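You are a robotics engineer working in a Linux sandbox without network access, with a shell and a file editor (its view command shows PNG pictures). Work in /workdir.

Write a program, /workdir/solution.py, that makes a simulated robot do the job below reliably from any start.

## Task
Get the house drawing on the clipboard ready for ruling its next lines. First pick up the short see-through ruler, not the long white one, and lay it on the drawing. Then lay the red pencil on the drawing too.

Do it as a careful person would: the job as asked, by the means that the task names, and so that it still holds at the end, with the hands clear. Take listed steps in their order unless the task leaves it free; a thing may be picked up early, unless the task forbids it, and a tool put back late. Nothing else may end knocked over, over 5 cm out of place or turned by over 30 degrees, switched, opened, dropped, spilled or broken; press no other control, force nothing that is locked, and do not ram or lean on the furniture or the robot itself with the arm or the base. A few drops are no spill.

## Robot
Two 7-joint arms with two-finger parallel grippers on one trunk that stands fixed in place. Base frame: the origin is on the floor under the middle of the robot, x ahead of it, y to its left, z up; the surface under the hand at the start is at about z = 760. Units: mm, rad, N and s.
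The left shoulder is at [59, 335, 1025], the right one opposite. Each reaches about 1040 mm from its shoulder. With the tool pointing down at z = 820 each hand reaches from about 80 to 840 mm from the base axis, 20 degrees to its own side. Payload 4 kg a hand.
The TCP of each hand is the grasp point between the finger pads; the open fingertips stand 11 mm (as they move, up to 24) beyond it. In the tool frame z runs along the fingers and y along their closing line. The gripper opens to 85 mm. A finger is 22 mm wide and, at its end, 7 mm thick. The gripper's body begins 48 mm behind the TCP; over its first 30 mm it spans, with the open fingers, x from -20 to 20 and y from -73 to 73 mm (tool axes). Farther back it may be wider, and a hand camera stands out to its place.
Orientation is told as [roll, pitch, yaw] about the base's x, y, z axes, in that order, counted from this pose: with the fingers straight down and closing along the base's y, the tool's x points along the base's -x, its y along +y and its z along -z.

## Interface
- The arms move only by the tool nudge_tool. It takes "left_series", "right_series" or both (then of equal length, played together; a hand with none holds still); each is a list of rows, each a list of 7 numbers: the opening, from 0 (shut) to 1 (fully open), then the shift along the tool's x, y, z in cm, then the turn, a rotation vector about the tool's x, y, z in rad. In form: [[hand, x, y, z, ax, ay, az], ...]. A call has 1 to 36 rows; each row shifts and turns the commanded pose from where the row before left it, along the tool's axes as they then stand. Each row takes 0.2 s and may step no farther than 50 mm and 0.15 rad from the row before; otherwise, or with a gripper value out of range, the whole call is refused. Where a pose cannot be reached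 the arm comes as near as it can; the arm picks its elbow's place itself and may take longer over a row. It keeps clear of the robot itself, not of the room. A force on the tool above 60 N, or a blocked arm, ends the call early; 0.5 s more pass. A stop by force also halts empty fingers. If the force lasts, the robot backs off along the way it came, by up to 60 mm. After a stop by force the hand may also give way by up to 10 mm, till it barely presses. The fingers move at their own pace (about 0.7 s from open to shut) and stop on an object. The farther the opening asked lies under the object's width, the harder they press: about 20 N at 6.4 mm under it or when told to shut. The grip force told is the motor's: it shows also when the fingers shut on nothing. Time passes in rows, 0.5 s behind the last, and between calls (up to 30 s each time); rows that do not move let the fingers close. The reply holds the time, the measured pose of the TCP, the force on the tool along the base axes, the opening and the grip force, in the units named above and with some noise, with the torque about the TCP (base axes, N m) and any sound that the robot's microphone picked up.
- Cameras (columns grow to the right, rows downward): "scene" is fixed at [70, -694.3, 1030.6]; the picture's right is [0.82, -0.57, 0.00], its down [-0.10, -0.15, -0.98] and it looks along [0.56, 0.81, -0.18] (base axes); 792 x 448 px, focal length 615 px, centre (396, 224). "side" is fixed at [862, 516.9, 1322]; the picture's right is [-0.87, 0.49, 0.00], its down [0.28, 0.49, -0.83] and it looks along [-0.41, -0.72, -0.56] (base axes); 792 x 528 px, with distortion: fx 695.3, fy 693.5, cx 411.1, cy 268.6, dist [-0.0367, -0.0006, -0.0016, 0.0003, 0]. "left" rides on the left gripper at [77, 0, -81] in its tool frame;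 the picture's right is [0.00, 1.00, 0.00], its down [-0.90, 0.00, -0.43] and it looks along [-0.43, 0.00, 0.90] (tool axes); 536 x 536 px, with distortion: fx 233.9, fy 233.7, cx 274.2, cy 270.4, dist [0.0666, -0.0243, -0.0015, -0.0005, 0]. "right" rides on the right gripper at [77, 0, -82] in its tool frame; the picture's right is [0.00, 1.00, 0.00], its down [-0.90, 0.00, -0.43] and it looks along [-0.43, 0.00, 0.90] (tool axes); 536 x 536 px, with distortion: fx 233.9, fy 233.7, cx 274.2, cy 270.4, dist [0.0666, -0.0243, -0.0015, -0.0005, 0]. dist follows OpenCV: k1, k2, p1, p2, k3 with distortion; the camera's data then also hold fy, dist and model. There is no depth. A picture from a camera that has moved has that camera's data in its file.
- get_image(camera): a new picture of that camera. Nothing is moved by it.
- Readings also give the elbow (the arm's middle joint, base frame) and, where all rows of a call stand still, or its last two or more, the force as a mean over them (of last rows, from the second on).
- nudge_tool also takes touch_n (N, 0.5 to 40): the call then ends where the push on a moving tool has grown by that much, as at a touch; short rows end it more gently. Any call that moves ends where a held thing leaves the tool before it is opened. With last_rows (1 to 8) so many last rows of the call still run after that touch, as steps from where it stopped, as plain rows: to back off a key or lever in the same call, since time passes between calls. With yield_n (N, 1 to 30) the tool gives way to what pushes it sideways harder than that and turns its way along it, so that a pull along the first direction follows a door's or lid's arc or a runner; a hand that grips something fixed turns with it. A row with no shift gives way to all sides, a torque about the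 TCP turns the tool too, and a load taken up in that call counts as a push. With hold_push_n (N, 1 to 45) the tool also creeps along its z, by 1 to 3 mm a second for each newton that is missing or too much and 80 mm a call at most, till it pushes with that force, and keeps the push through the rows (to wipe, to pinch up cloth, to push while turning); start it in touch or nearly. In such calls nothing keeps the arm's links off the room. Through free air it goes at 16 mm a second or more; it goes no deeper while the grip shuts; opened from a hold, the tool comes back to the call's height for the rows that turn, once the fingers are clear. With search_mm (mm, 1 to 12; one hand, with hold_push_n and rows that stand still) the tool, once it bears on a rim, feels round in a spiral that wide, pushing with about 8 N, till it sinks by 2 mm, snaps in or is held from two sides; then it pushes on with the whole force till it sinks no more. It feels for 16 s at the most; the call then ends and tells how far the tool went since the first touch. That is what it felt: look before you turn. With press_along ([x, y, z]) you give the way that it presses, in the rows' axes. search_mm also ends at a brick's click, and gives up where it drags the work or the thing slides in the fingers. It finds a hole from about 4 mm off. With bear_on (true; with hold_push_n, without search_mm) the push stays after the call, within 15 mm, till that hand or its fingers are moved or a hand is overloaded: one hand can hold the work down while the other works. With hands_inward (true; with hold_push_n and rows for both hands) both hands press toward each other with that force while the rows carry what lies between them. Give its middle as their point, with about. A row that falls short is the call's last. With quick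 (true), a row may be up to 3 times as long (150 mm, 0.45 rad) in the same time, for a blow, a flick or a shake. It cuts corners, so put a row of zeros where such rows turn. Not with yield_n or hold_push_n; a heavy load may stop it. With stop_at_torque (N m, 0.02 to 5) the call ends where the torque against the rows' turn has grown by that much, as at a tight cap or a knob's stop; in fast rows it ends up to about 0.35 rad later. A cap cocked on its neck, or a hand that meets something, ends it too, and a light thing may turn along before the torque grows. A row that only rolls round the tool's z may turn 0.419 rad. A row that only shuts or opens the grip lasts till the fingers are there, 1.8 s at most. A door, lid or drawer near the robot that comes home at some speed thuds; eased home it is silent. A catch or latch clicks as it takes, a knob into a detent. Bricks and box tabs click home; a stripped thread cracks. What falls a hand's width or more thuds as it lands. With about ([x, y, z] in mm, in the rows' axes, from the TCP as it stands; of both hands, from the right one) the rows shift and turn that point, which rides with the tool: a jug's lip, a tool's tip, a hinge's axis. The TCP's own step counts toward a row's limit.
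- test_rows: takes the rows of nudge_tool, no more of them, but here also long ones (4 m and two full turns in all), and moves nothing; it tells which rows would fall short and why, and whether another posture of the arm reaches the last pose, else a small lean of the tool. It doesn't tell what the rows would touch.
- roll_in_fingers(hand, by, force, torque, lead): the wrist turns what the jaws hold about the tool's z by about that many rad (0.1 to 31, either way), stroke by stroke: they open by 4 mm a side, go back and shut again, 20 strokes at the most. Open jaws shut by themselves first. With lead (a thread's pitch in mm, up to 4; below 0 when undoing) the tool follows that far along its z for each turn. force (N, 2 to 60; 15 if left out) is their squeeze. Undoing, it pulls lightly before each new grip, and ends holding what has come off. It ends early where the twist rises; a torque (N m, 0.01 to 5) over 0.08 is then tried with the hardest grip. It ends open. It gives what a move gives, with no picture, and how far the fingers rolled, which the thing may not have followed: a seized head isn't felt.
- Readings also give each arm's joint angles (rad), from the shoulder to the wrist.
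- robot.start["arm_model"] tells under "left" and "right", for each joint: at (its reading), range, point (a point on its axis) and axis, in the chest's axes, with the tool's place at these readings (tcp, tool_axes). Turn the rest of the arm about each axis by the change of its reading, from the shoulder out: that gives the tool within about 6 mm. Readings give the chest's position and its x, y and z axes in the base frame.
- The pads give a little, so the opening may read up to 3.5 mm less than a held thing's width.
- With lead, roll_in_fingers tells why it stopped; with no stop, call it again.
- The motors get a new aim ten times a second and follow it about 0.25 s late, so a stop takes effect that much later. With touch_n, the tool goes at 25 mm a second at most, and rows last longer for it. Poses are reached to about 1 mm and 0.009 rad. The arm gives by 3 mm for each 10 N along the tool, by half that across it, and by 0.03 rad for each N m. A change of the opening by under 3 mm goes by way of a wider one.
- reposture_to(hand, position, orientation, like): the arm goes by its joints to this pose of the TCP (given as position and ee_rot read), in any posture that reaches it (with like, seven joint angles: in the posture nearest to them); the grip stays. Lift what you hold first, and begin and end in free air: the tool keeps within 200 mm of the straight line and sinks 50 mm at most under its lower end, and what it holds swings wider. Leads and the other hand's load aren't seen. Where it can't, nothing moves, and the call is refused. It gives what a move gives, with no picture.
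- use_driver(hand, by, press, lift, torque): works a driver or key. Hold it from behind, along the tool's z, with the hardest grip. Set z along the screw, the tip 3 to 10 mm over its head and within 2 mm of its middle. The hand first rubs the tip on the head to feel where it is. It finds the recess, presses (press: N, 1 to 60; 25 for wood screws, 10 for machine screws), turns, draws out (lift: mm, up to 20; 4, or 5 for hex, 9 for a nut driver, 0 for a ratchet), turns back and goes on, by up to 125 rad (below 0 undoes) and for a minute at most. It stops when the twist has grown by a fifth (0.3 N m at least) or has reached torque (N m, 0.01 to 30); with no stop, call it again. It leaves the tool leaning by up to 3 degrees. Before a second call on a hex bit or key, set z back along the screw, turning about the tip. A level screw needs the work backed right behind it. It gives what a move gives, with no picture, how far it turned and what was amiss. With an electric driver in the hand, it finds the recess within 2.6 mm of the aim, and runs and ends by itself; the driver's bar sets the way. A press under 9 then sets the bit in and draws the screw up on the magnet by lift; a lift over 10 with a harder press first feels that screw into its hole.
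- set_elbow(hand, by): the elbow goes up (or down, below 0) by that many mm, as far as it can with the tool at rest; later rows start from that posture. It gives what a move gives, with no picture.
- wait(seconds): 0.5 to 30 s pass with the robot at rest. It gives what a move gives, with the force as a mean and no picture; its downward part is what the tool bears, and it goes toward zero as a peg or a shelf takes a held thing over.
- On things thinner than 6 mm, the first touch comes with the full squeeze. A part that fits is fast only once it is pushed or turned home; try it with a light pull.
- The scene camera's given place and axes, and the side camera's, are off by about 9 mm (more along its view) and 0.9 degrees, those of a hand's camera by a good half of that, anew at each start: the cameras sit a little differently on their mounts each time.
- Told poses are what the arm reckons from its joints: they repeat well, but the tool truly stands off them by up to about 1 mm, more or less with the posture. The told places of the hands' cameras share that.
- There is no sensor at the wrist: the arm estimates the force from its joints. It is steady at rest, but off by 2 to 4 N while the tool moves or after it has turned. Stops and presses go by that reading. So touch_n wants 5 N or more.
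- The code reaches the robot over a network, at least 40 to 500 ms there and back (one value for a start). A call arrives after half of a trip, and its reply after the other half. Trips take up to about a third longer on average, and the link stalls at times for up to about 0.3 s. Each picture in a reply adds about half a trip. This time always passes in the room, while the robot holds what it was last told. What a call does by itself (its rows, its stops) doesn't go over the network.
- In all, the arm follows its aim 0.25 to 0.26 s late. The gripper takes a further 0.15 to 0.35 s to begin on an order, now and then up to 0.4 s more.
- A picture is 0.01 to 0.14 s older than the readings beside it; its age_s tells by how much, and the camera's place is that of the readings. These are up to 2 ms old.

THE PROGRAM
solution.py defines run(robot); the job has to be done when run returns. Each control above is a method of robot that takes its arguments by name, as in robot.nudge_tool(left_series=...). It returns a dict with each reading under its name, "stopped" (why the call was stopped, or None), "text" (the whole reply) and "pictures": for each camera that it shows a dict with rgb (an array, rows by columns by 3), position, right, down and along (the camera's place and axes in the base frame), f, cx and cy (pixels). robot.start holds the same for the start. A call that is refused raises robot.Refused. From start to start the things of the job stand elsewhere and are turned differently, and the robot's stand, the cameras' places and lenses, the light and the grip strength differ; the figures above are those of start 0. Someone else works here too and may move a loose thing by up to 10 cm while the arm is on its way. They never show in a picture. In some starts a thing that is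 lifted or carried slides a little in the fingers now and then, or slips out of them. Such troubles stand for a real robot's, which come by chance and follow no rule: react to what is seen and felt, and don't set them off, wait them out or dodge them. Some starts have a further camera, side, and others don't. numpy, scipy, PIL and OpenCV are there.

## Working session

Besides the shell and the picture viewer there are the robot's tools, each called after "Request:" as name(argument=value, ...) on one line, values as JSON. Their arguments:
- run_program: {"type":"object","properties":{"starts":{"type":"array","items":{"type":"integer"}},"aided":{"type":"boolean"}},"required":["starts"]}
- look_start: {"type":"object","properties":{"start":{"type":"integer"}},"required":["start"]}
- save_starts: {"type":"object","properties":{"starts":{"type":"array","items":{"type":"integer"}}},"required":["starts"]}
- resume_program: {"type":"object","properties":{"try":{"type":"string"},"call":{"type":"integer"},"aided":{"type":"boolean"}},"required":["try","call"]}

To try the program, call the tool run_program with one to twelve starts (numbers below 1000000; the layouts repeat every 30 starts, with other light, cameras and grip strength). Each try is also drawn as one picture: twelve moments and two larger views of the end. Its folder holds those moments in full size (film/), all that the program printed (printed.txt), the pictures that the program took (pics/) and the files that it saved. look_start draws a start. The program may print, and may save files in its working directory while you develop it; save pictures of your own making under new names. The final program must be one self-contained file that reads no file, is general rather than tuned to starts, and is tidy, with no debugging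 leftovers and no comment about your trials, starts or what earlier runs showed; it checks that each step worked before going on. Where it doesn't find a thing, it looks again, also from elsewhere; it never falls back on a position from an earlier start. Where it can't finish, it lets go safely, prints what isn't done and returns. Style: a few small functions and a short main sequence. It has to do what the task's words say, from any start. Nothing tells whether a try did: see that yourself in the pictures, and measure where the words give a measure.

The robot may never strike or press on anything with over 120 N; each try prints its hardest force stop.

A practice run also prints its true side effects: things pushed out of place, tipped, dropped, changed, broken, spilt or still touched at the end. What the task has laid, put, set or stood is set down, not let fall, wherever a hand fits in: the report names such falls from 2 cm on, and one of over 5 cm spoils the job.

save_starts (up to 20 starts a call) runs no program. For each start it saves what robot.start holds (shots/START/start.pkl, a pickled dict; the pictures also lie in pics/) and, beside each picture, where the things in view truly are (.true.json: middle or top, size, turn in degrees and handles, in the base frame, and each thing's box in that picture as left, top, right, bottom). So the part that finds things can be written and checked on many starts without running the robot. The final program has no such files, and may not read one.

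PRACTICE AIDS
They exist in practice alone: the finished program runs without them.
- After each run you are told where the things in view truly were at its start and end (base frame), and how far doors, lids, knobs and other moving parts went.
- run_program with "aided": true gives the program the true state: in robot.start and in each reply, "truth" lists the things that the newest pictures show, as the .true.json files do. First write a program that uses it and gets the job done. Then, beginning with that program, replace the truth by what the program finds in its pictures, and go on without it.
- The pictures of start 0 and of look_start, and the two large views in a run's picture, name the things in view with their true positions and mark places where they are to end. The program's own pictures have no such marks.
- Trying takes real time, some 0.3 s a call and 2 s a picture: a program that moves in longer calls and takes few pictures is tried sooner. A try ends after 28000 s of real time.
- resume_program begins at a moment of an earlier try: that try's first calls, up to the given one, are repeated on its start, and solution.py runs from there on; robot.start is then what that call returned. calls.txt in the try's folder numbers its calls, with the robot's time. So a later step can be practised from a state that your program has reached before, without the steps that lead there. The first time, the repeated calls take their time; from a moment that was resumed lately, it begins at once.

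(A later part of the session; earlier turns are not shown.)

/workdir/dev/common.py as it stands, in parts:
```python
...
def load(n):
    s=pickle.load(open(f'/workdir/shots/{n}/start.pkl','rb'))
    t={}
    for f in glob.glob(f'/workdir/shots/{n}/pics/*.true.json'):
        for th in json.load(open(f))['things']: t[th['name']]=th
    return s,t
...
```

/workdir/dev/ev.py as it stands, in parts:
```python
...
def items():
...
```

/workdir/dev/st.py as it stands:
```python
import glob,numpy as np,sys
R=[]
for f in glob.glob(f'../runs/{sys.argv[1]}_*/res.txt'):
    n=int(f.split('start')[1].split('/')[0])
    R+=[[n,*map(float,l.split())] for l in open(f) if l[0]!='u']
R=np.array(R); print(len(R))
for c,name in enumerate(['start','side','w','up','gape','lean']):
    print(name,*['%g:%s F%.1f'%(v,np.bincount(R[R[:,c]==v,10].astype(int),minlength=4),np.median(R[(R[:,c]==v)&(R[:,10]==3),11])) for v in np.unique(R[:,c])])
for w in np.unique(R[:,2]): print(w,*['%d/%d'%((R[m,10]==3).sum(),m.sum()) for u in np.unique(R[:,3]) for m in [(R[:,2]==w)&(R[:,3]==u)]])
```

```bash
cd /workdir/dev; python st.py 016 | sed 's/^side/lift/'
```

```text
390
start 4:[22 19  1 88] F3.0 8:[35 20  0 75] F3.3 19:[20 16  1 93] F2.7
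lift 0:[22 17  1 84] F3.1 1:[20 18  0 93] F3.0 2:[35 20  1 79] F2.9
w 21.8:[12 15  2 64] F3.9 22.2:[17 19  0 81] F3.3 22.6:[37 13  0 52] F2.8 23:[11  8  0 59] F1.8
up -0.5:[34 18  0 90] F3.2 -0.1:[23 18  0 76] F2.8 0.3:[20 19  2 90] F3.0
gape 33:[ 34  31   1 128] F3.0 37:[ 43  24   1 128] F2.9
lean 0.45:[27 17  0 92] F2.6 0.6:[24 17  0 83] F3.3 0.75:[26 21  2 81] F3.0
21.8 23/35 12/17 29/41
22.2 30/39 25/43 26/35
22.6 13/33 22/36 17/33
23.0 24/35 17/21 18/22
```

```bash
cd /workdir; cat dev/mk.sh; cat dev/vis.py
```

```text
cd /workdir/dev; cat vis.py act.py > main.py; cat main.py wrap.py > ../solution.py; python -m pyflakes main.py 2>/dev/null; python -c "import main"
"""Lay the short see-through ruler, then the red pencil, on the house drawing.

Lengths are in mm, angles in rad, places in the base frame.
"""
import itertools
from collections import namedtuple
from operator import itemgetter

import cv2
import numpy as np
from scipy.optimize import least_squares
from scipy.spatial.transform import Rotation as Rot

DESK_Z = 760.0
SHEET_Z = DESK_Z + 3.5
SHEET_SIZE = (297.0, 210.0)
UNSEEN = 50.0  # stands in for hidden places, so high that nothing stands out beside them


def unit(angle):
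    return np.array([np.cos(angle), np.sin(angle)])


def wrap(angle):
    return (angle + np.pi) % (2 * np.pi) - np.pi


class Oblong(namedtuple("Oblong", "xy angle size")):
    """A level rectangle: its middle, the direction of its length, its length and width."""

    def outer(self, local):
        return self.xy + np.asarray(local) @ [unit(self.angle), unit(self.angle + np.pi / 2)]

    def depth(self, points):
        """How far the points lie inside it (below 0: outside)."""
        local = (points - self.xy) @ np.transpose([unit(self.angle), unit(self.angle + np.pi / 2)])
        return (np.divide(self.size, 2) - np.abs(local)).min(-1)

    def rim(self):
        return self.outer(np.multiply(list(itertools.product(np.linspace(-0.5, 0.5, 17), (-0.5, 0.5))), self.size))

    def raster(self, step):
        """Its points as a picture: columns run along it, rows to its left."""
        cols, rows = (step * np.arange(-int(s / 2 / step), int(s / 2 / step) + 1) for s in self.size)
        return self.outer(np.dstack(np.meshgrid(cols, rows)))


# ---------------------------------------------------------------- hand cameras

class View:
    """A hand camera's picture; mount is the camera's shift and turn from its told place."""

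    def __init__(self, picture, mount):
        told = np.column_stack([picture[axis] for axis in ("right", "down", "along")])
        self.picture = picture
        self.eye = picture["position"] + told @ mount[:3]
        self.axes = told @ Rot.from_rotvec(mount[3:]).as_matrix()

    def rays(self, xy, z=DESK_Z):
        return (xy - self.eye[:2]) @ self.axes[:2] + (z - self.eye[2]) * self.axes[2]

    def on_desk(self, rays):
        way = np.asarray(rays) @ self.axes.T
        return self.eye[:2] + way[..., :2] * (DESK_Z - self.eye[2]) / way[..., 2:]

    def colours(self, xy, z=DESK_Z):
        """The colours at a raster of points, and which of them show past the open fingers."""
        pic, rays = self.picture, self.rays(xy, z)
        x, y = (np.clip(rays[..., i] / np.maximum(rays[..., 2], 1), -2, 2) for i in (0, 1))
        r2 = x * x + y * y
        k1, k2, p1, p2, k3 = pic.get("dist", np.zeros(5))
        gain = 1 + r2 * (k1 + r2 * (k2 + r2 * k3))
        u = pic["f"] * (x * gain + 2 * p1 * x * y + p2 * (r2 + 2 * x * x)) + pic["cx"]
        v = pic.get("fy", pic["f"]) * (y * gain + p1 * (r2 + 2 * y * y) + 2 * p2 * x * y) + pic["cy"]
        rows, cols = pic["rgb"].shape[:2]
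        seen = (r2 < 2.6) & (u > 1) & (u < cols - 2) & (v > 1) & (v < rows - 2)
        seen &= (y < 0.1) | ((np.abs(x) < 0.26) & (y < 0.66))
        rgb = cv2.remap(np.float32(pic["rgb"]), np.float32(u), np.float32(v), cv2.INTER_CUBIC,
                        borderMode=cv2.BORDER_REPLICATE)
        return np.clip(rgb, 0, 255), seen


def blur(image, sigma):
    return cv2.GaussianBlur(image, (0, 0), sigma)


def patch_shift(patch, window):
    """The columns and rows by which a patch lies off a window's middle; None if unclear."""
    fit = cv2.matchTemplate(window, patch, cv2.TM_CCOEFF_NORMED)
    _, best, _, (col, row) = cv2.minMaxLoc(fit)
    rival = cv2.circle(fit.copy(), (col, row), 4, -1, -1).max()
    if best < max(0.6, rival + 0.15) or min(col, row) < 1 or max(col, row) > len(fit) - 2:
        return None
    before, after = fit[[row, row - 1], [col - 1, col]], fit[[row, row + 1], [col + 1, col]]
    return (col, row) + 0.5 * (before - after) / (before + after - 2 * best - 1e-6) - len(fit) // 2


def shared_rays(a, b, step=1.5, half=16):
    """For two views, pairs of rays that meet the same spot of the desk's pattern."""
    xy = Oblong((a.eye[:2] + b.eye[:2]) / 2, 0, (900, 900)).raster(step)
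    grains, usable = [], True
    for view in (a, b):
        rgb, seen = view.colours(xy)
        shade = np.log(rgb.mean(2) + 15)
        grains.append(blur(shade, 0.8) - blur(shade, 4))
        usable = usable & cv2.erode(np.uint8(seen), np.ones((2 * half + 5,) * 2))
    pairs = []
    for row, col in itertools.product(range(2 * half, len(xy) - 2 * half, half), repeat=2):
        if usable[row, col]:
            shift = patch_shift(*(grain[row - n:row + n + 1, col - n:col + n + 1]
                                  for grain, n in zip(grains, (half, 2 * half))))
            if shift is not None:
                pairs.append([a.rays(xy[row, col]), b.rays(xy[row, col] + step * shift)])
    return np.reshape(pairs, (-1, 2, 3))


def fit_mount(pictures):
    """The mount error with which several pictures of one camera agree about the desk."""
    def misses(mount, matches):
        gaps = [View(a, mount).on_desk(rays[:, 0]) - View(b, mount).on_desk(rays[:, 1]) for a, b, rays in matches]
        return np.append(np.concatenate(gaps), 0.3 * mount / usual)

    mount, usual = np.zeros(6), np.array([4, 4, 4, 0.01, 0.01, 0.01])
    for loss, scale in (("soft_l1", 1.5), ("cauchy", 0.4)):
        matches = [(a, b, shared_rays(View(a, mount), View(b, mount))) for a, b in itertools.combinations(pictures, 2)]
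        mount = least_squares(misses, mount, loss=loss, f_scale=scale, x_scale=usual, args=(matches,)).x
    return mount


# ---------------------------------------------------------------- finding things

def beside(image, rows):
    """At each cell, the image's value that many rows farther on."""
    rows = round(rows)
    return np.pad(image, ((max(-rows, 0), max(rows, 0)), (0, 0)), "edge")[max(rows, 0):][:len(image)]


def mean_along(image, cells):
    return cv2.blur(image, (int(cells) | 1, 1), borderType=cv2.BORDER_CONSTANT)


def line_score(image, step, length, flank):
    """How well a line of this length stands out along the rows, up to 1."""
    image = mean_along(image, 7 / step)
    rise = image - np.maximum(beside(image, -flank / step), beside(image, flank / step))
    return mean_along(np.maximum(np.tanh(rise), -0.4) * (image < UNSEEN / 3), length / step)


def clear_edges(rgb, step, sheet_depth):
    """Clear plastic has edges paler than the desk; on paper they are slight steps of shade."""
    warm, blue = rgb[..., :2].mean(2), rgb[..., 2]
    around = blur(warm, 6 / step) + 1
    pale = (blue - warm * blur(blue, 6 / step) / around) / (around + 40)
    slope = np.hypot(*np.gradient(blur(np.log(warm + 20), 0.7 / step), step))
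    pale[cv2.dilate(np.uint8(blue > 1.6 * warm + 20), np.ones((int(20 / step),) * 2)) > 0] = 0
    return np.minimum(25 * pale * (sheet_depth < -4) + 150 * blur(slope, 0.6 / step) * (sheet_depth > 4), 15)


def ruler_score(image, step):
    sides, ends = line_score(image, step, 158, 2.8), line_score(cv2.transpose(image), step, 21, 2.8)
    a, b = beside(sides, -12.1 / step), beside(sides, 12.1 / step)
    both_ends = cv2.transpose(beside(ends, -79.5 / step) + beside(ends, 79.5 / step))
    return 0.35 * np.minimum(a, b) + 0.2 * (a + b) + 0.125 * both_ends


def redness(rgb, step, sheet_depth):
    red, green, blue = cv2.split(blur(rgb, 0.6 / step))
    crimson = (red - 2.1 * green + np.minimum(blue, 0.7 * red) - 18).clip(0) / 30
    return blur(cv2.morphologyEx(crimson, cv2.MORPH_CLOSE, np.ones((int(4 / step) | 1,) * 2)), 1.6 / step)


def pencil_score(image, step):
    return line_score(image, step, 100, 7.5)


def whiteness(rgb, step, sheet_depth):
    return 8 * np.log(rgb.min(2) + 20)


def sheet_score(image, step):
    def opposite_edges(image, length, gap):
        rise = mean_along(np.tanh(beside(image, 3 / step) - beside(image, -3 / step)), length / step)
        return beside(rise, -gap / 2 / step) - beside(rise, gap / 2 / step)

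    return (opposite_edges(image, *SHEET_SIZE) + opposite_edges(cv2.transpose(image), *SHEET_SIZE[::-1]).T) / 4


Kind = namedtuple("Kind", "name size height layer score sure")
SHEET = Kind("house drawing", SHEET_SIZE, 3.5, whiteness, sheet_score, 0.8)
RULER = Kind("short ruler", (160, 25), 1.5, clear_edges, ruler_score, 0.55)
PENCIL = Kind("red pencil", (122, 8), 4.5, redness, pencil_score, 0.55)


def sweep(view, kind, sheet, area, step, angles, z):
    """For each direction, the score and place of the best match within the area, best first."""
    xy = area.raster(step)
    rgb, seen = view.colours(xy, z)
    image = np.float32(np.where(seen, kind.layer(rgb, step, sheet and sheet.depth(xy)), UNSEEN))
    middle = (image.shape[1] // 2, image.shape[0] // 2)
    matches = []
    for angle in angles:
        turn = cv2.getRotationMatrix2D(middle, np.degrees(angle - area.angle), 1.0)
        turned = cv2.warpAffine(image, turn, image.shape[::-1], borderValue=UNSEEN)
        _, score, _, cell = cv2.minMaxLoc(kind.score(turned, step))
        place = area._replace(angle=angle).outer(step * np.subtract(cell, middle))
        matches.append((score, Oblong(place, angle, kind.size)))
    return sorted(matches, key=itemgetter(0), reverse=True)


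def candidates(view, kind, sheet=None):
    """The scores and places of the few likeliest matches in a view, best first."""
    span = min(850, 2.8 * (view.eye[2] - DESK_Z))
    whole = Oblong(view.on_desk([0, -0.2, 1]), 0, (span, span))
    rough = []
    for _, new in sweep(view, kind, sheet, whole, 1.35, np.radians(range(0, 180, 2)), DESK_Z + kind.height):
        if all(np.linalg.norm(new.xy - old.xy) > 25 or abs(np.sin(new.angle - old.angle)) > 0.3 for old in rough):
            rough.append(new)
    fine = [sweep(view, kind, sheet, guess._replace(size=np.add(kind.size, (70, 40))), 0.5,
                  guess.angle + np.radians(np.linspace(-2, 2, 17)), ground_z(guess.xy, sheet) + kind.height)[0]
            for guess in rough[:4]]
    return sorted(fine, key=itemgetter(0), reverse=True)


def ground_z(xy, sheet):
    return SHEET_Z if sheet and sheet.depth(xy) > 0 else DESK_Z


def spot_thing(view, kind, sheet):
    score, place = candidates(view, kind, sheet)[0]
    return place if score > kind.sure else None


def spot_drawing(view):
    """The sheet that has a sketch on it, with its length pointing to its blanker half."""
    for score, sheet in candidates(view, SHEET):
        rgb, seen = view.colours(sheet._replace(size=np.subtract(SHEET_SIZE, 50)).raster(1.0), SHEET_Z)
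        grey = rgb.mean(2)
        ink = grey < 0.75 * cv2.morphologyEx(grey, cv2.MORPH_CLOSE, np.ones((21, 21)))
        behind, ahead = (half.mean() for half in np.array_split(ink, 2, axis=1))
        white = np.mean(rgb.min(2) > 0.7 * rgb.max(2))
        if score > SHEET.sure and seen.mean() > 0.98 and white > 0.8 and max(behind, ahead) > 0.05:
            return sheet if ahead < behind else sheet._replace(angle=sheet.angle + np.pi)
    return None
```

```bash
cd /workdir; cat dev/act.py; cat dev/wrap.py; cat dev/drop.py; cat dev/summ.py
```

```text
# ---------------------------------------------------------------- the hands

TOOL_DOWN = np.diag([-1.0, 1.0, -1.0])
FINGERTIP = np.array([-11.0, 0.0, 23.0])  # in tool axes: the edge that is lowest when the tool leans
CAMERA = np.array([77.0, 0.0, -81.0])
WRIST = np.array([0.0, 0.0, -310.0])
FULLY_OPEN = 85.0
TRAVEL_Z = DESK_Z + 130  # an empty hand passes over everything on the desk
CARRY_Z = DESK_Z + 36  # a thing is carried low, so that it cannot fall far


class Pose(namedtuple("Pose", "x y z heading lean")):
    """The fingertips' place; the fingers lean toward the heading, with the camera on that side."""

    def axes(self):
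        return Rot.from_euler("xyz", [np.pi, -self.lean, self.heading]).as_matrix()

    def point(self, in_tool=0):
        return self[:3] + self.axes() @ (in_tool - FINGERTIP)

    def at(self, z):
        return self._replace(z=z)

    def hover(self):
        """A little above and behind, where a thing lying here shows whole between the fingers."""
        return Pose(*(self[:2] - 20 * unit(self.heading)), self.z + 45, self.heading, self.lean)


def lookout(x, y, height, heading):
    """The pose in which the camera looks straight down from this height over the desk."""
    pose = Pose(0, 0, 0, heading, 0.44)
    return Pose(*((x, y, DESK_Z + height) - pose.point(CAMERA)), *pose[3:])


class Hand:
    def __init__(self, robot, name):
        self.robot, self.name, self.reply = robot, name, robot.start
        self.side = 1 if name == "left" else -1
        self.shoulder = np.array([59, 335 * self.side, 1025])
        self.rest = lookout(450, 320 * self.side, 350, 0)
        self.opening, self.mount, self.resting = FULLY_OPEN, np.zeros(6), False

    def read(self, what):
        return np.array(self.reply[f"{self.name}_{what}"])

    def axes(self):
        return Rot.from_euler("xyz", self.read("ee_rot")).as_matrix() @ TOOL_DOWN

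    def pose(self):
        axes = self.axes()
        return Pose(*(self.read("position") + axes @ FINGERTIP), np.arctan2(axes[1, 0], axes[0, 0]),
                    np.arcsin(axes[2, 0]))

    def bearing(self, pose):
        """The heading at which the last joint would stand in the middle of its range."""
        return np.arctan2(pose.y - self.shoulder[1], pose.x - self.shoulder[0])

    def strain(self, pose):
        """How awkward a pose is: about 1 near a limit of the reach, of the last joint or of the free room."""
        wrist = pose.point(WRIST)
        stretch = (np.linalg.norm(wrist - self.shoulder) - 490) / 210
        twist = wrap(pose.heading - self.bearing(pose)) / 2.1
        outward = (self.side * wrist[1] - 160) / 290
        return stretch ** 8 + twist ** 6 + outward ** 6

    def rows(self, route, step, turn):
        """Rows from the measured pose through those of a route, turning the way the last joint can."""
        stops = [pose._replace(heading=self.bearing(pose) + wrap(pose.heading - self.bearing(pose)))
                 for pose in (self.pose(), *route)]
        position, axes, rows = self.read("position"), self.axes(), []
        for start, end in zip(stops, stops[1:]):
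            change = np.subtract(end, start)
            count = int(max(np.linalg.norm(change[:3]) / step, np.linalg.norm(change[3:]) / turn)) + 1
            for pose in map(Pose._make, np.linspace(start, end, count + 1)[1:]):
                rows.append([self.opening / FULLY_OPEN, *(axes.T @ (pose.point() - position) / 10),
                             *Rot.from_matrix(axes.T @ pose.axes()).as_rotvec()])
                position, axes = pose.point(), pose.axes()
        return np.array(rows).tolist()

    def send(self, rows, **options):
        self.resting = False
        self.reply = self.robot.nudge_tool(**{f"{self.name}_series": rows}, **options)
        return not self.reply["stopped"]

    def move(self, *route, step=35, turn=0.12):
        """Follow a route; tells whether its end was reached."""
        for goal in route:
            for _ in range(4):
                rows = self.rows([goal], step, turn)
                if not self.send(rows[:36]):
                    return False
                if len(rows) <= 36:
                    break
            if np.linalg.norm(self.read("position") - goal.point()) > 8 or np.abs(self.axes() - goal.axes()).max() > 0.05:
                return False
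        return True

    def way_to(self, goal):
        """A route for the empty hand: straight if the goal is close, else over the things on the desk."""
        here = self.pose()
        if np.hypot(goal.x - here.x, goal.y - here.y) < 40 and abs(wrap(goal.heading - here.heading)) < 0.4:
            return [goal]
        return [pose.at(TRAVEL_Z) for pose in (here, goal) if pose.z < TRAVEL_Z - 5] + [goal]

    def can_follow(self, route):
        return "every row is in reach" in self.robot.test_rows(**{f"{self.name}_series": self.rows(route, 150, 0.6)})["text"]

    def rise(self, height, count=1, **options):
        row = [self.opening / FULLY_OPEN, *(self.axes()[2] * height / count / 10).tolist(), 0, 0, 0]
        return self.send([row] * count, **options)

    def feel_down(self, z):
        """Sink slowly to this height or to a touch."""
        drop = max(self.pose().z - z, 0)
        self.rise(-drop, min(36, int(drop / 0.7) + 1), touch_n=5)

    def grip(self, opening):
        self.opening = opening
        self.rise(0)

    def holds(self, kind):
        return self.read("finger_force") > 0.35 and abs(self.read("width") - kind.size[1]) < 4

    def unwind(self):
        """Go to rest by the joints, into a posture that leaves the last joint free to turn both ways."""
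        angles = Rot.from_matrix(self.rest.axes() @ TOOL_DOWN).as_euler("xyz")
        self.reply = self.robot.reposture_to(hand=self.name, position=self.rest.point().tolist(),
                                             orientation=angles.tolist(), like=[0, 0.2, 0, 2.0, 0, 0.5, 0])
        self.resting = True

    def park(self):
        if not self.resting and not self.move(*self.way_to(self.rest)):
            self.unwind()
        self.resting = True

    def look(self):
        return View(self.robot.get_image(camera=self.name)["pictures"][self.name], self.mount)


# ---------------------------------------------------------------- picking up and laying down

# The opening on the way down, and those to try for a hold. The thin, bevelled ruler takes only
# a light pinch: under a hard one the fingers ride up over its edges.
GAPE = {RULER: 33, PENCIL: 26}
PINCHES = {RULER: (23.2, 22.0), PENCIL: (0,)}


def pick_up(hand, kind, grasp, on_paper):
    """Set the fingertips down on both sides of the thing, pinch and lift it; tells whether it came along."""
    hand.opening = GAPE[kind]
    if not hand.move(grasp.at(grasp.z + 20), grasp.at(grasp.z + 9), step=10):
        return False
    hand.feel_down(grasp.z - 6)
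    if hand.pose().z > grasp.z + 1.7:  # a finger stands on something beside it
        hand.rise(3)
        hand.grip(kind.size[1] + 3)
        hand.feel_down(grasp.z - 6)
    hand.rise(1.2 if kind is PENCIL else 0.5 if on_paper else -1)  # fingers that press on paper crease it
    for opening in PINCHES[kind]:
        hand.grip(opening)
        if hand.holds(kind):
            hand.move(grasp.at(CARRY_Z), step=3)
            break
    return hand.holds(kind)


def carry(hand, kind, goal):
    for _ in range(3):
        if hand.move(goal.at(CARRY_Z), step=15, turn=0.1) or not hand.holds(kind):
            break


def let_go(hand, kind, sheet):
    """Set down what is held; a hand that feels nothing also opens only just above the desk."""
    ground = ground_z(hand.pose()[:2], sheet)
    if hand.holds(kind):
        for _ in range(2):
            if hand.pose().z > ground + 2:
                hand.feel_down(ground - 6)
    elif hand.pose().z > ground + 12:
        hand.feel_down(ground + 9)
    hand.rise(1)
    hand.grip(GAPE[kind])
    hand.rise(50, 6)
    hand.grip(FULLY_OPEN)


def lies_well(place, sheet, laid, room=0):
    """Wholly on the sheet, off its clipped and its loose end, and clear of what was laid before."""
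    usable = sheet._replace(size=np.subtract(sheet.size, (60, 4)))
    apart = all(other.depth(place.rim()).max() < -room and place.depth(other.rim()).max() < -room for other in laid)
    return apart and usable.depth(place.rim()).min() > room / 2


def free_spots(kind, sheet, laid):
    """The best free places on the sheet, with their costs: across it and just beside its middle."""
    best, spots = -25 if laid else 25, []
    for along, across, turn in itertools.product(range(-85, 86, 10), range(-50, 51, 25), np.radians(range(0, 360, 15))):
        cost = np.hypot(along - best, across) / 40 + 0.4 * abs(np.cos(turn))
        spots.append((cost, Oblong(sheet.outer((along, across)), sheet.angle + turn, kind.size)))
    free = (spot for spot in sorted(spots, key=itemgetter(0)) if lies_well(spot[1], sheet, laid, room=22))
    return list(itertools.islice(free, 120))


class Job:
    """The two hands, the drawing and the things already laid on it."""

    # x, y toward the hand's own side, height, heading toward that side
    LOOKOUTS = [(450, 320, 350, 0), (470, 330, 330, -1.5), (620, 70, 340, 0), (470, 80, 330, -1.5),
                (430, 230, 330, 1.2), (520, 220, 260, -0.3), (520, 0, 260, -0.3), (660, 0, 280, -0.4)]

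    def __init__(self, robot):
        self.hands = [Hand(robot, "left"), Hand(robot, "right")]
        self.sheet, self.laid = None, {}

    def make_room_for(self, hand):
        for other in self.hands:
            if other is not hand:
                other.park()

    def look_from(self, hand, pose):
        self.make_room_for(hand)
        hand.move(*hand.way_to(pose))
        return hand.look()

    def calibrate(self):
        """Fit both cameras' mounts; gives the views that served for it."""
        views = []
        for hand in self.hands:
            hand.unwind()
        for hand in reversed(self.hands):
            pictures = [hand.robot.start["pictures"][hand.name]]
            for pose in (hand.rest, lookout(620, 70 * hand.side, 340, 0)):
                pictures.append(self.look_from(hand, pose).picture)
            hand.mount = fit_mount(pictures)
            views += [View(picture, hand.mount) for picture in pictures]
        return views[::-1]

    def look_around(self):
        for (x, y, height, heading), hand in itertools.product(self.LOOKOUTS, self.hands):
            yield self.look_from(hand, lookout(x, y * hand.side, height, heading * hand.side))

    def look_at(self, hand, xy):
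        """Two views of a place, from different heights and sides."""
        for height, headings in ((260, (0, -0.5, -1.5)), (330, (0.6, -1.0, 1.5))):
            poses = [lookout(*(xy - height / 3 * unit(turn)), height, turn) for turn in hand.side * np.array(headings)]
            yield self.look_from(hand, min(poses, key=hand.strain))

    def find(self, kind, views):
        """Where a thing is: sought in these views first, then from all round the desk."""
        for view in itertools.chain(views, self.look_around()):
            place = spot_drawing(view) if kind is SHEET else spot_thing(view, kind, self.sheet)
            if place:
                return place
        raise Unfinished(f"the {kind.name} is nowhere to be seen")

    def survey(self):
        """Look at the drawing afresh, in case it has shifted; gives views of what lies on it."""
        hand = min(self.hands, key=lambda hand: hand.resting)
        view = self.look_from(hand, lookout(*(self.sheet.xy - (110, 0)), 300, 0))
        self.sheet = self.find(SHEET, [view])
        return itertools.chain([view], self.look_at(hand, self.sheet.xy))

    def others(self, kind):
        return [place for other, place in self.laid.items() if other is not kind]

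    def plan(self, kind, place, failed):
        """The hand, grasp and goal that strain the arm least and differ from grasps that failed here."""
        spots, options = list(free_spots(kind, self.sheet, self.others(kind))), []
        for hand, flip, lean in itertools.product(self.hands, (0, np.pi), (0.28, 0.38, 0.48, 0.6)):
            grasp = Pose(*place.xy, ground_z(place.xy, self.sheet), place.angle + flip, lean)
            cost = hand.strain(grasp) + 8 * (lean - 0.48) ** 2
            cost += sum(0.3 + 0.3 * (lean == old.lean) for old in failed if np.cos(old.heading - grasp.heading) > 0)
            goals = [(extra, Pose(*spot.xy, SHEET_Z, spot.angle, lean)) for extra, spot in spots]
            rated = [(cost + extra + hand.strain(goal) + 0.1 * abs(wrap(goal.heading - grasp.heading)), hand, grasp, goal)
                     for extra, goal in goals]
            options += sorted(rated, key=itemgetter(0))[:2]
        for _, hand, grasp, goal in sorted(options, key=itemgetter(0)):
            self.make_room_for(hand)
            if hand.can_follow([*hand.way_to(grasp.hover()), grasp, grasp.at(CARRY_Z), goal.at(CARRY_Z), goal]):
                return hand, grasp, goal
        raise Unfinished(f"no hand can bring the {kind.name} to the drawing")

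    def lay(self, kind, views):
        """Bring a thing onto the drawing, again after each miss or slip, till it is seen to lie there."""
        failed = []
        self.laid.pop(kind, None)
        for _ in range(25):
            place = self.find(kind, views)
            if lies_well(place, self.sheet, self.others(kind)):
                self.laid[kind] = place
                return
            failed = [old for old in failed if np.linalg.norm(old[:2] - place.xy) < 15]
            hand, grasp, goal = self.plan(kind, place, failed)
            failed.append(grasp)
            close_up = self.look_from(hand, grasp.hover())
            place = confirm(close_up, kind, self.sheet, place._replace(angle=grasp.heading))
            if not place:  # it has been moved, or does not show from here
                views = itertools.chain([close_up], self.look_at(hand, grasp[:2]))
                continue
            grasp = Pose(*place.xy, grasp.z, place.angle, grasp.lean)
            try:
                if pick_up(hand, kind, grasp, on_paper=self.sheet.depth(place.xy) > -15):
                    carry(hand, kind, goal)
            finally:
                let_go(hand, kind, self.sheet)
            views = self.look_at(hand, hand.pose()[:2])
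        raise Unfinished(f"the {kind.name} could not be held all the way")


class Unfinished(Exception):
    """The job cannot go on."""


def confirm(view, kind, sheet, guess):
    """The exact place of a thing if it still lies about where it was seen, else None."""
    score, place = sweep(view, kind, sheet, guess._replace(size=np.add(kind.size, (90, 50))), 0.5,
                         guess.angle + np.radians(np.linspace(-5, 5, 41)), ground_z(guess.xy, sheet) + kind.height)[0]
    return place if score > 0.8 * kind.sure and np.linalg.norm(place.xy - guess.xy) < 15 else None


def run(robot):
    job = Job(robot)
    try:
        views = job.calibrate()
        job.sheet = job.find(SHEET, views)
        for kind in (RULER, PENCIL):
            job.lay(kind, views)
            for done in list(job.laid):
                job.lay(done, job.survey())
    except (Unfinished, robot.Refused) as trouble:
        missing = " and the ".join(kind.name for kind in (RULER, PENCIL) if kind not in job.laid)
        print(f"Not done: laying the {missing} on the drawing ({trouble}).")
    for hand in job.hands:
        hand.park()


# ---- development logging
_out = open('res.txt', 'w')
def _log(*a): print(*a, file=_out, flush=True)
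_T = {}
_NAME = {RULER: 'short ruler', PENCIL: 'two B pencil', SHEET: 'house drawing'}
def _err(kind, o):
    t = _T.get(_NAME[kind])
    s = '(%.0f,%.0f) %.0f' % (*o.xy, np.degrees(o.angle))
    if not t: return s
    a = np.radians(t.get('yaw', 90)); d = o.xy - t['centre'][:2]
    return s + ' err %.1f %.1f %.1f' % (d @ unit(a), d @ unit(a + np.pi / 2), np.degrees(np.arctan(np.tan(o.angle - a))))
_cand = candidates
def candidates(view, kind, sheet=None):
    F = _cand(view, kind, sheet); _log('  cand', kind.name, view.eye.round(), [round(f[0], 2) for f in F[:2]], F and _err(kind, F[0][1])); return F
_conf = confirm
def confirm(view, kind, sheet, guess):
    o = _conf(view, kind, sheet, guess); _log('  confirm', kind.name, round(_last[0],2), o and _err(kind, o)); return o
_sweep = sweep; _last=[0]
def sweep(*a):
    r=_sweep(*a); _last[0]=r[0][0]; return r
_plan = Job.plan
def _p(self, kind, *a):
    r = _plan(self, kind, *a); _log('PLAN', kind.name, r[0].name, np.round(r[1], 2).tolist(), np.round(r[2], 2).tolist()); return r
Job.plan = _p
_pick = pick_up
def pick_up(hand, kind, *a, **k):
    r = _pick(hand, kind, *a, **k); _log('PICK', kind.name, bool(r), k, hand.read('width'), hand.read('finger_force')); return r
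_carry = carry
def carry(hand, kind, goal):
    p=hand.pose(); _carry(hand, kind, goal); q=hand.pose()
    _log('CARRY', kind.name, bool(hand.holds(kind)), 'went %.0f of %.0f' % (np.hypot(q.x-p.x,q.y-p.y), np.hypot(goal.x-p.x,goal.y-p.y)), hand.read('width'), hand.read('finger_force'))
class _Robot:
    def __init__(s, r): s.r, s.start, s.Refused, s.n = r, r.start, r.Refused, 0
    def __getattr__(s, name):
        def call(**k):
            s.n += 1
            try: r = getattr(s.r, name)(**k)
            except s.Refused as e:
                _log('REFUSED', name, e); raise
            _T.update({t['name']: t for t in r.get('truth') or []})
            if name in ('nudge_tool', 'reposture_to'):
                sd = k.get('hand') or ('left' if 'left_series' in k else 'right')
                R = Rot.from_euler('xyz', r[sd + '_ee_rot']).as_matrix() @ TOOL_DOWN
                _log('    ', s.n, sd[0], len(k.get(sd + '_series', [])), 't', r['clock'], (r[sd + '_position'] + R @ FINGERTIP).round(1).tolist(), 'Fz', r[sd + '_ft_force'][2], 'w', r[sd + '_width'], r[sd + '_finger_force'], 'q7', r[sd+'_joint angles'][6], str(r['stopped'] or '')[:40], 'SHORT' if 'short' in r['text'].replace('short ruler','') else '')
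            elif name == 'test_rows':
                if 'every row' not in r['text']: _log('  TEST', list(k), list(r), r['text'][:200])
            elif name == 'get_image':
                _log('    ', s.n, 'pic', *[(t['centre'], t['yaw'], t['tilt']) for n in ('short ruler', 'two B pencil') for t in [_T.get(n)] if t])
            return r
        return call
_run = run
def run(robot):
    _T.update({t['name']: t for t in robot.start.get('truth') or []})
    _run(_Robot(robot))
    _log('END', _T.get('house drawing'))
_carry2 = carry
_rng = None
_left = {}
def carry(hand, kind, goal):
    global _rng
    if _rng is None: _rng = np.random.default_rng(int(abs(hand.robot.start['left_position'][0]) * 10))
    todo = _left.setdefault(kind, [_rng.uniform(150, 200), _rng.uniform(100, 135), _rng.uniform(50, 90), _rng.uniform(15, 45)])
    p = hand.pose(); d = np.hypot(goal.x - p.x, goal.y - p.y)
    while todo and todo[0] > d - 10: todo.pop(0)
    if not todo: return _carry2(hand, kind, goal)
    f = 1 - todo.pop(0) / d
    mid = Pose(p.x + f * (goal.x - p.x), p.y + f * (goal.y - p.y), CARRY_Z, p.heading + f * wrap(goal.heading - p.heading), goal.lean)
    hand.move(mid, step=15); w = hand.opening
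    hand.grip(kind.size[1] + 6); hand.grip(w)
    _log('CARRY', kind.name, False, 'went forced of %.0f' % (d * (1 - f)))
import sys,glob,re
for d in sorted(glob.glob(f'/workdir/runs/{sys.argv[1]}_*'),key=lambda d:int(d.split('start')[1])):
    out=[]
    for l in open(d+'/res.txt'):
        w=l.split()
        if w[0]=='PLAN': out.append('|'+w[2][0].upper()+':'+w[3][0]+w[8][:-1])
        elif w[0]=='confirm': out.append('c'+w[3]+('(None)' if w[4]=='None' else '(%s,%s,%s)'%tuple(w[-3:])))
        elif w[0]=='PICK': out.append(('+' if w[3]=='True' else 'MISS')+w[-2]+'/'+w[-1]+('P' if 'True_' in l else ''))
        elif w[0]=='CARRY': out.append('ok' if w[3]=='True' else 'SLIP%s/%s'%(w[5],w[7]))
        elif w[0] in('TEST','REFUSED') : out.append(w[0])
        elif 'SHORT' in l: out.append('SHORT')
        elif w[0]=='cand':
            sc=float(re.search(r'\] \[(-?[\d.]+)',l).group(1))
            out.append(w[2][0]+'%d'%round(sc*100) if sc>0.4 else '.')
    print(d.split('start')[1],' '.join(out))
```

View /workdir/start0/pics/000_side.png

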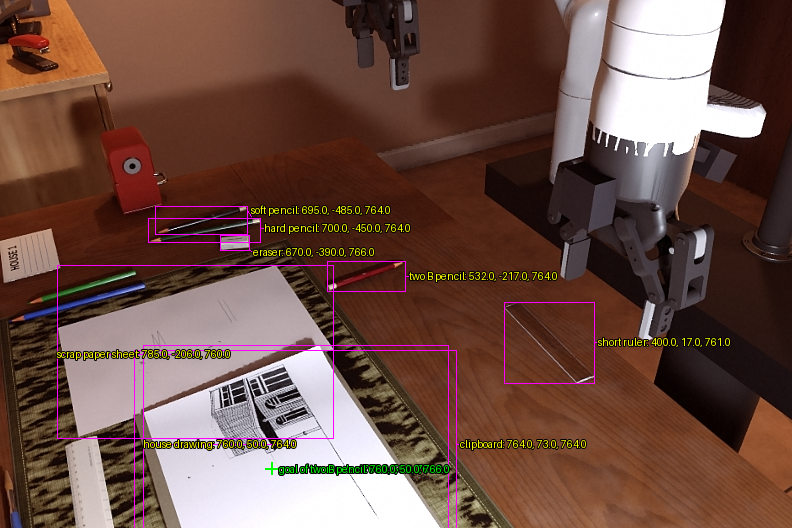

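```bash
cd /workdir; ls; ls runs | tail -60; ls shots | wc -l; cat dev/ev.py; cat dev/common.py; python - <<'E'
import json,glob
f=sorted(glob.glob('shots/0/pics/*.true.json'))
print(f)
seen={}
for g in f:
    d=json.load(open(g))
    for t in (d if isinstance(d,list) else d.get('things',[])):
        seen[t['name']]=t
for t in seen.values(): print({k:v for k,v in t.items() if k!='box'})
E
```

```text
dev
pics
runs
shots
solution.py
start0
003_start0
004_start0
005_start0
006_start10
006_start2
006_start3
007_start2
008_start14
008_start16
008_start6
008_start9
009_start12
009_start13
009_start17
009_start18
009_start9
010_start10
010_start17
011_start10
011_start17
012_start0
013_start1
013_start10
013_start11
013_start16
013_start17
013_start2
013_start4
013_start5
013_start6
013_start7
014_start14
014_start19
014_start3
014_start8
015_start19
015_start3
015_start4
015_start6
015_start8
016_start19
016_start4
016_start8
40
from common import *
from vis import *
import time,sys
from multiprocessing import Pool
cv2.setNumThreads(1)
M=pickle.load(open('mounts.pkl','rb'))
K={'r':(RULER,'short ruler'),'p':(PENCIL,'two B pencil'),'s':(SHEET,'house drawing')}
kind,NAME=K[sys.argv[1]]
def items():
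    if 'shots' in sys.argv:
        for n in range(40):
            s,T=load(n)
            for sd in ('left','right'): yield f'{n}{sd[0]}',s['pictures'][sd],np.zeros(6),T
        return
    for f in sorted(glob.glob('../runs/00[89]*/log.pkl')):
        k=0; T=load(int(f.split('start')[1].split('/')[0]))[1]
        for e in pickle.load(open(f,'rb')):
            T={**T,**{t['name']:t for t in e['truth'] or []}}
            if (f,e['side']) not in M or e['tag']=='start': continue
            if kind is SHEET and e['tag'] not in 'AB': continue
            yield f.split('start')[1][:2]+e['tag']+e['side'][0],e['pic'],M[f,e['side']],T
def one(it):
    name,pic,m,T=it
    v=View(pic,m); sheet=Oblong(np.array(T['house drawing']['centre'][:2]),np.pi/2,SHEET_SIZE)
    F=candidates(v,kind,None if kind is SHEET else sheet)
    out=[]
    if NAME not in T: return []
    t=T[NAME]; a=np.radians(t.get('yaw',90)); tr=Oblong(np.array(t['centre'][:2]),a,kind.size); vis=v.colours(tr.raster(2))[1].mean()
    hit=False
    for sc,o in F:
        d=o.xy-tr.xy; da=np.degrees(np.arctan(np.tan(o.angle-a))); err=(d@unit(a),d@unit(a+np.pi/2),da)
        if abs(err[1])<(22 if 'shots' in sys.argv else 6) and abs(da)<8 and abs(err[0])<(15 if kind is SHEET else 90):
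            if not hit: out.append(('hit',name,sc,o,vis,err))
            hit=True; continue
        out.append(('fp',name,sc,o,vis,err))
    if not hit and vis>0.9: out.append(('hit',name,0,tr,vis,(0,0,0)))
    if kind is SHEET:
        s=spot_drawing(v); print(name,round(vis,2),[round(f[0],2) for f in F],s and (np.round(s.xy-tr.xy,1),round(np.degrees(s.angle),1)))
    im=lambda o: label(v.colours(o[3]._replace(size=(210,56)).raster(0.7))[0].astype('u1'),'%s %.2f'%(o[1],o[2]))
    return [(*o,im(o)) for o in out]
if __name__=='__main__':
    R=sum(Pool(2).map(one,list(items())),[])
    fp=sorted([o for o in R if o[0]=='fp'],key=lambda o:-o[2]); h=sorted([o for o in R if o[0]=='hit' and o[4]>0.9],key=lambda o:o[2])
    E=np.abs([o[5] for o in h]); print(len(h),'err med',np.median(E,0).round(2),'max',E.max(0).round(2))
    print('fp',[(o[1],round(o[2],2)) for o in fp[:4]],'hit',[(o[1],round(o[2],2)) for o in h[:5]])
    save('m0.png',montage([o[6] for o in fp[:6]+h[:12]],6))
import pickle, json, glob, os, numpy as np
def load(n):
    s=pickle.load(open(f'/workdir/shots/{n}/start.pkl','rb'))
    t={}
    for f in glob.glob(f'/workdir/shots/{n}/pics/*.true.json'):
        for th in json.load(open(f))['things']: t[th['name']]=th
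    return s,t
import cv2
def project(c,P):
    P=np.asarray(P,float); d=P-np.asarray(c['position'])
    z=d@np.asarray(c['along']); z=np.where(z>1,z,np.nan)
    x=d@np.asarray(c['right'])/z; y=d@np.asarray(c['down'])/z
    r2=x*x+y*y
    if c.get('dist') is not None:
        k1,k2,p1,p2,k3=c['dist']
        g=1+k1*r2+k2*r2**2+k3*r2**3
        x,y=x*g+2*p1*x*y+p2*(r2+2*x*x), y*g+p1*(r2+2*y*y)+2*p2*x*y
    u=c['f']*x+c['cx']; v=c.get('fy',c['f'])*y+c['cy']
    bad=~(r2<2.6)
    return np.where(bad,-1e3,u),np.where(bad,-1e3,v)
def ortho(c,x0=250,x1=1050,y0=-600,y1=600,s=1.0,z=761):
    xs=np.arange(x1,x0,-s); ys=np.arange(y1,y0,-s)
    X,Y=np.meshgrid(xs,ys,indexing='ij')
    u,v=project(c,np.stack([X,Y,np.full_like(X,z)],-1))
    return cv2.remap(c['rgb'],u.astype('f4'),v.astype('f4'),cv2.INTER_CUBIC)
def save(p,im): cv2.imwrite(p,im[...,::-1] if im.ndim==3 else im)
def montage(ims,cols=4,scale=1.0):
    ims=[cv2.resize(i,None,fx=scale,fy=scale,interpolation=cv2.INTER_AREA) if scale!=1 else i for i in ims]
    while len(ims)%cols: ims.append(np.zeros_like(ims[0]))
    return np.vstack([np.hstack(ims[i:i+cols]) for i in range(0,len(ims),cols)])
def label(im,t):
    im=np.ascontiguousarray(im).copy(); cv2.putText(im,str(t),(5,20),0,0.6,(0,255,0),2); return im
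def crop(c,xy,yaw,L=210,W=60,s=0.5,z=762):
    a=np.array([np.cos(yaw),np.sin(yaw)]); b=np.array([-a[1],a[0]])
    V,U=np.meshgrid(np.arange(W/2,-W/2,-s),np.arange(-L/2,L/2,s),indexing='ij')
    P=np.asarray(xy)+U[...,None]*a+V[...,None]*b
    u,v=project(c,np.dstack([P,np.full_like(U,z)]))
    return cv2.remap(c['rgb'],u.astype('f4'),v.astype('f4'),cv2.INTER_CUBIC)
['shots/0/pics/000_left.true.json', 'shots/0/pics/000_right.true.json', 'shots/0/pics/000_scene.true.json', 'shots/0/pics/000_side.true.json']
{'name': 'short ruler', 'centre': [400.0, 17.0, 761.0], 'size': [160.0, 25.0, 2.0], 'yaw': -94.0, 'tilt': 0, 'foot_top_z': [760.0, 762.0]}
{'name': 'house drawing', 'centre': [760.0, 50.0, 764.0], 'corners': [[865.0, -99.0, 765.0], [865.0, 198.0, 763.0], [655.0, 198.0, 763.0], [655.0, -97.0, 776.0]], 'top_z': 776.0, 'own_corners': [[655.0, 198.0, 763.0], [655.0, -97.0, 776.0], [865.0, -99.0, 765.0], [865.0, 198.0, 763.0]], 'lies_open': 1.0}
{'name': 'two B pencil', 'centre': [532.0, -217.0, 764.0], 'size': [122.0, 8.0, 7.0], 'yaw': -178.0, 'tilt': 0, 'foot_top_z': [760.0, 767.0]}
{'name': 'wire clip', 'centre': [765.0, 188.0, 766.0], 'handles': [[766.0, 186.0, 768.0]], 'moves': 'turns', 'axis': [-1.0, -0.06, 0.0], 'pivot': [764.0, 202.0, 766.0], 'now': 0.4, 'shut_open': [-1.0, 75.0]}
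{'name': 'instrument drawer', 'centre': [547.0, 50.0, 659.0], 'handles': [[356.0, 50.0, 668.0]], 'moves': 'slides', 'axis': [-1.0, 0.0, 0.0], 'now': 0.0, 'shut_open': [0.0, 320.0]}
{'name': 'clipboard', 'centre': [764.0, 73.0, 764.0], 'size': [348.0, 232.0, 9.0], 'yaw': -90.0, 'tilt': 0, 'foot_top_z': [760.0, 769.0]}
{'name': 'eraser', 'centre': [670.0, -390.0, 766.0], 'size': [42.0, 20.0, 12.0], 'yaw': -20.0, 'tilt': 0, 'foot_top_z': [760.0, 772.0]}
{'name': 'pencil pot', 'centre': [807.0, 357.0, 810.0], 'size': [82.0, 82.0, 100.0], 'yaw': -90.0, 'tilt': 0, 'foot_top_z': [760.0, 860.0]}
{'name': 'hard pencil', 'centre': [700.0, -450.0, 764.0], 'size': [172.0, 8.0, 7.0], 'yaw': -8.0, 'tilt': 0, 'foot_top_z': [760.0, 767.0]}
{'name': 'scrap paper sheet', 'centre': [785.0, -206.0, 760.0], 'corners': [[932.0, -312.0, 760.0], [934.0, -102.0, 760.0], [637.0, -99.0, 760.0], [635.0, -309.0, 760.0]], 'top_z': 760.0, 'own_corners': [[637.0, -99.0, 760.0], [635.0, -309.0, 760.0], [932.0, -312.0, 760.0], [934.0, -102.0, 760.0]], 'lies_open': 1.0}
{'name': 'pencil drawer', 'centre': [547.0, 457.0, 659.0], 'handles': [[356.0, 457.0, 668.0]], 'moves': 'slides', 'axis': [-1.0, 0.0, 0.0], 'now': 0.0, 'shut_open': [0.0, 320.0]}
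{'name': 'soft pencil', 'centre': [695.0, -485.0, 764.0], 'size': [148.0, 8.0, 7.0], 'yaw': 3.0, 'tilt': 0, 'foot_top_z': [760.0, 767.0]}
```

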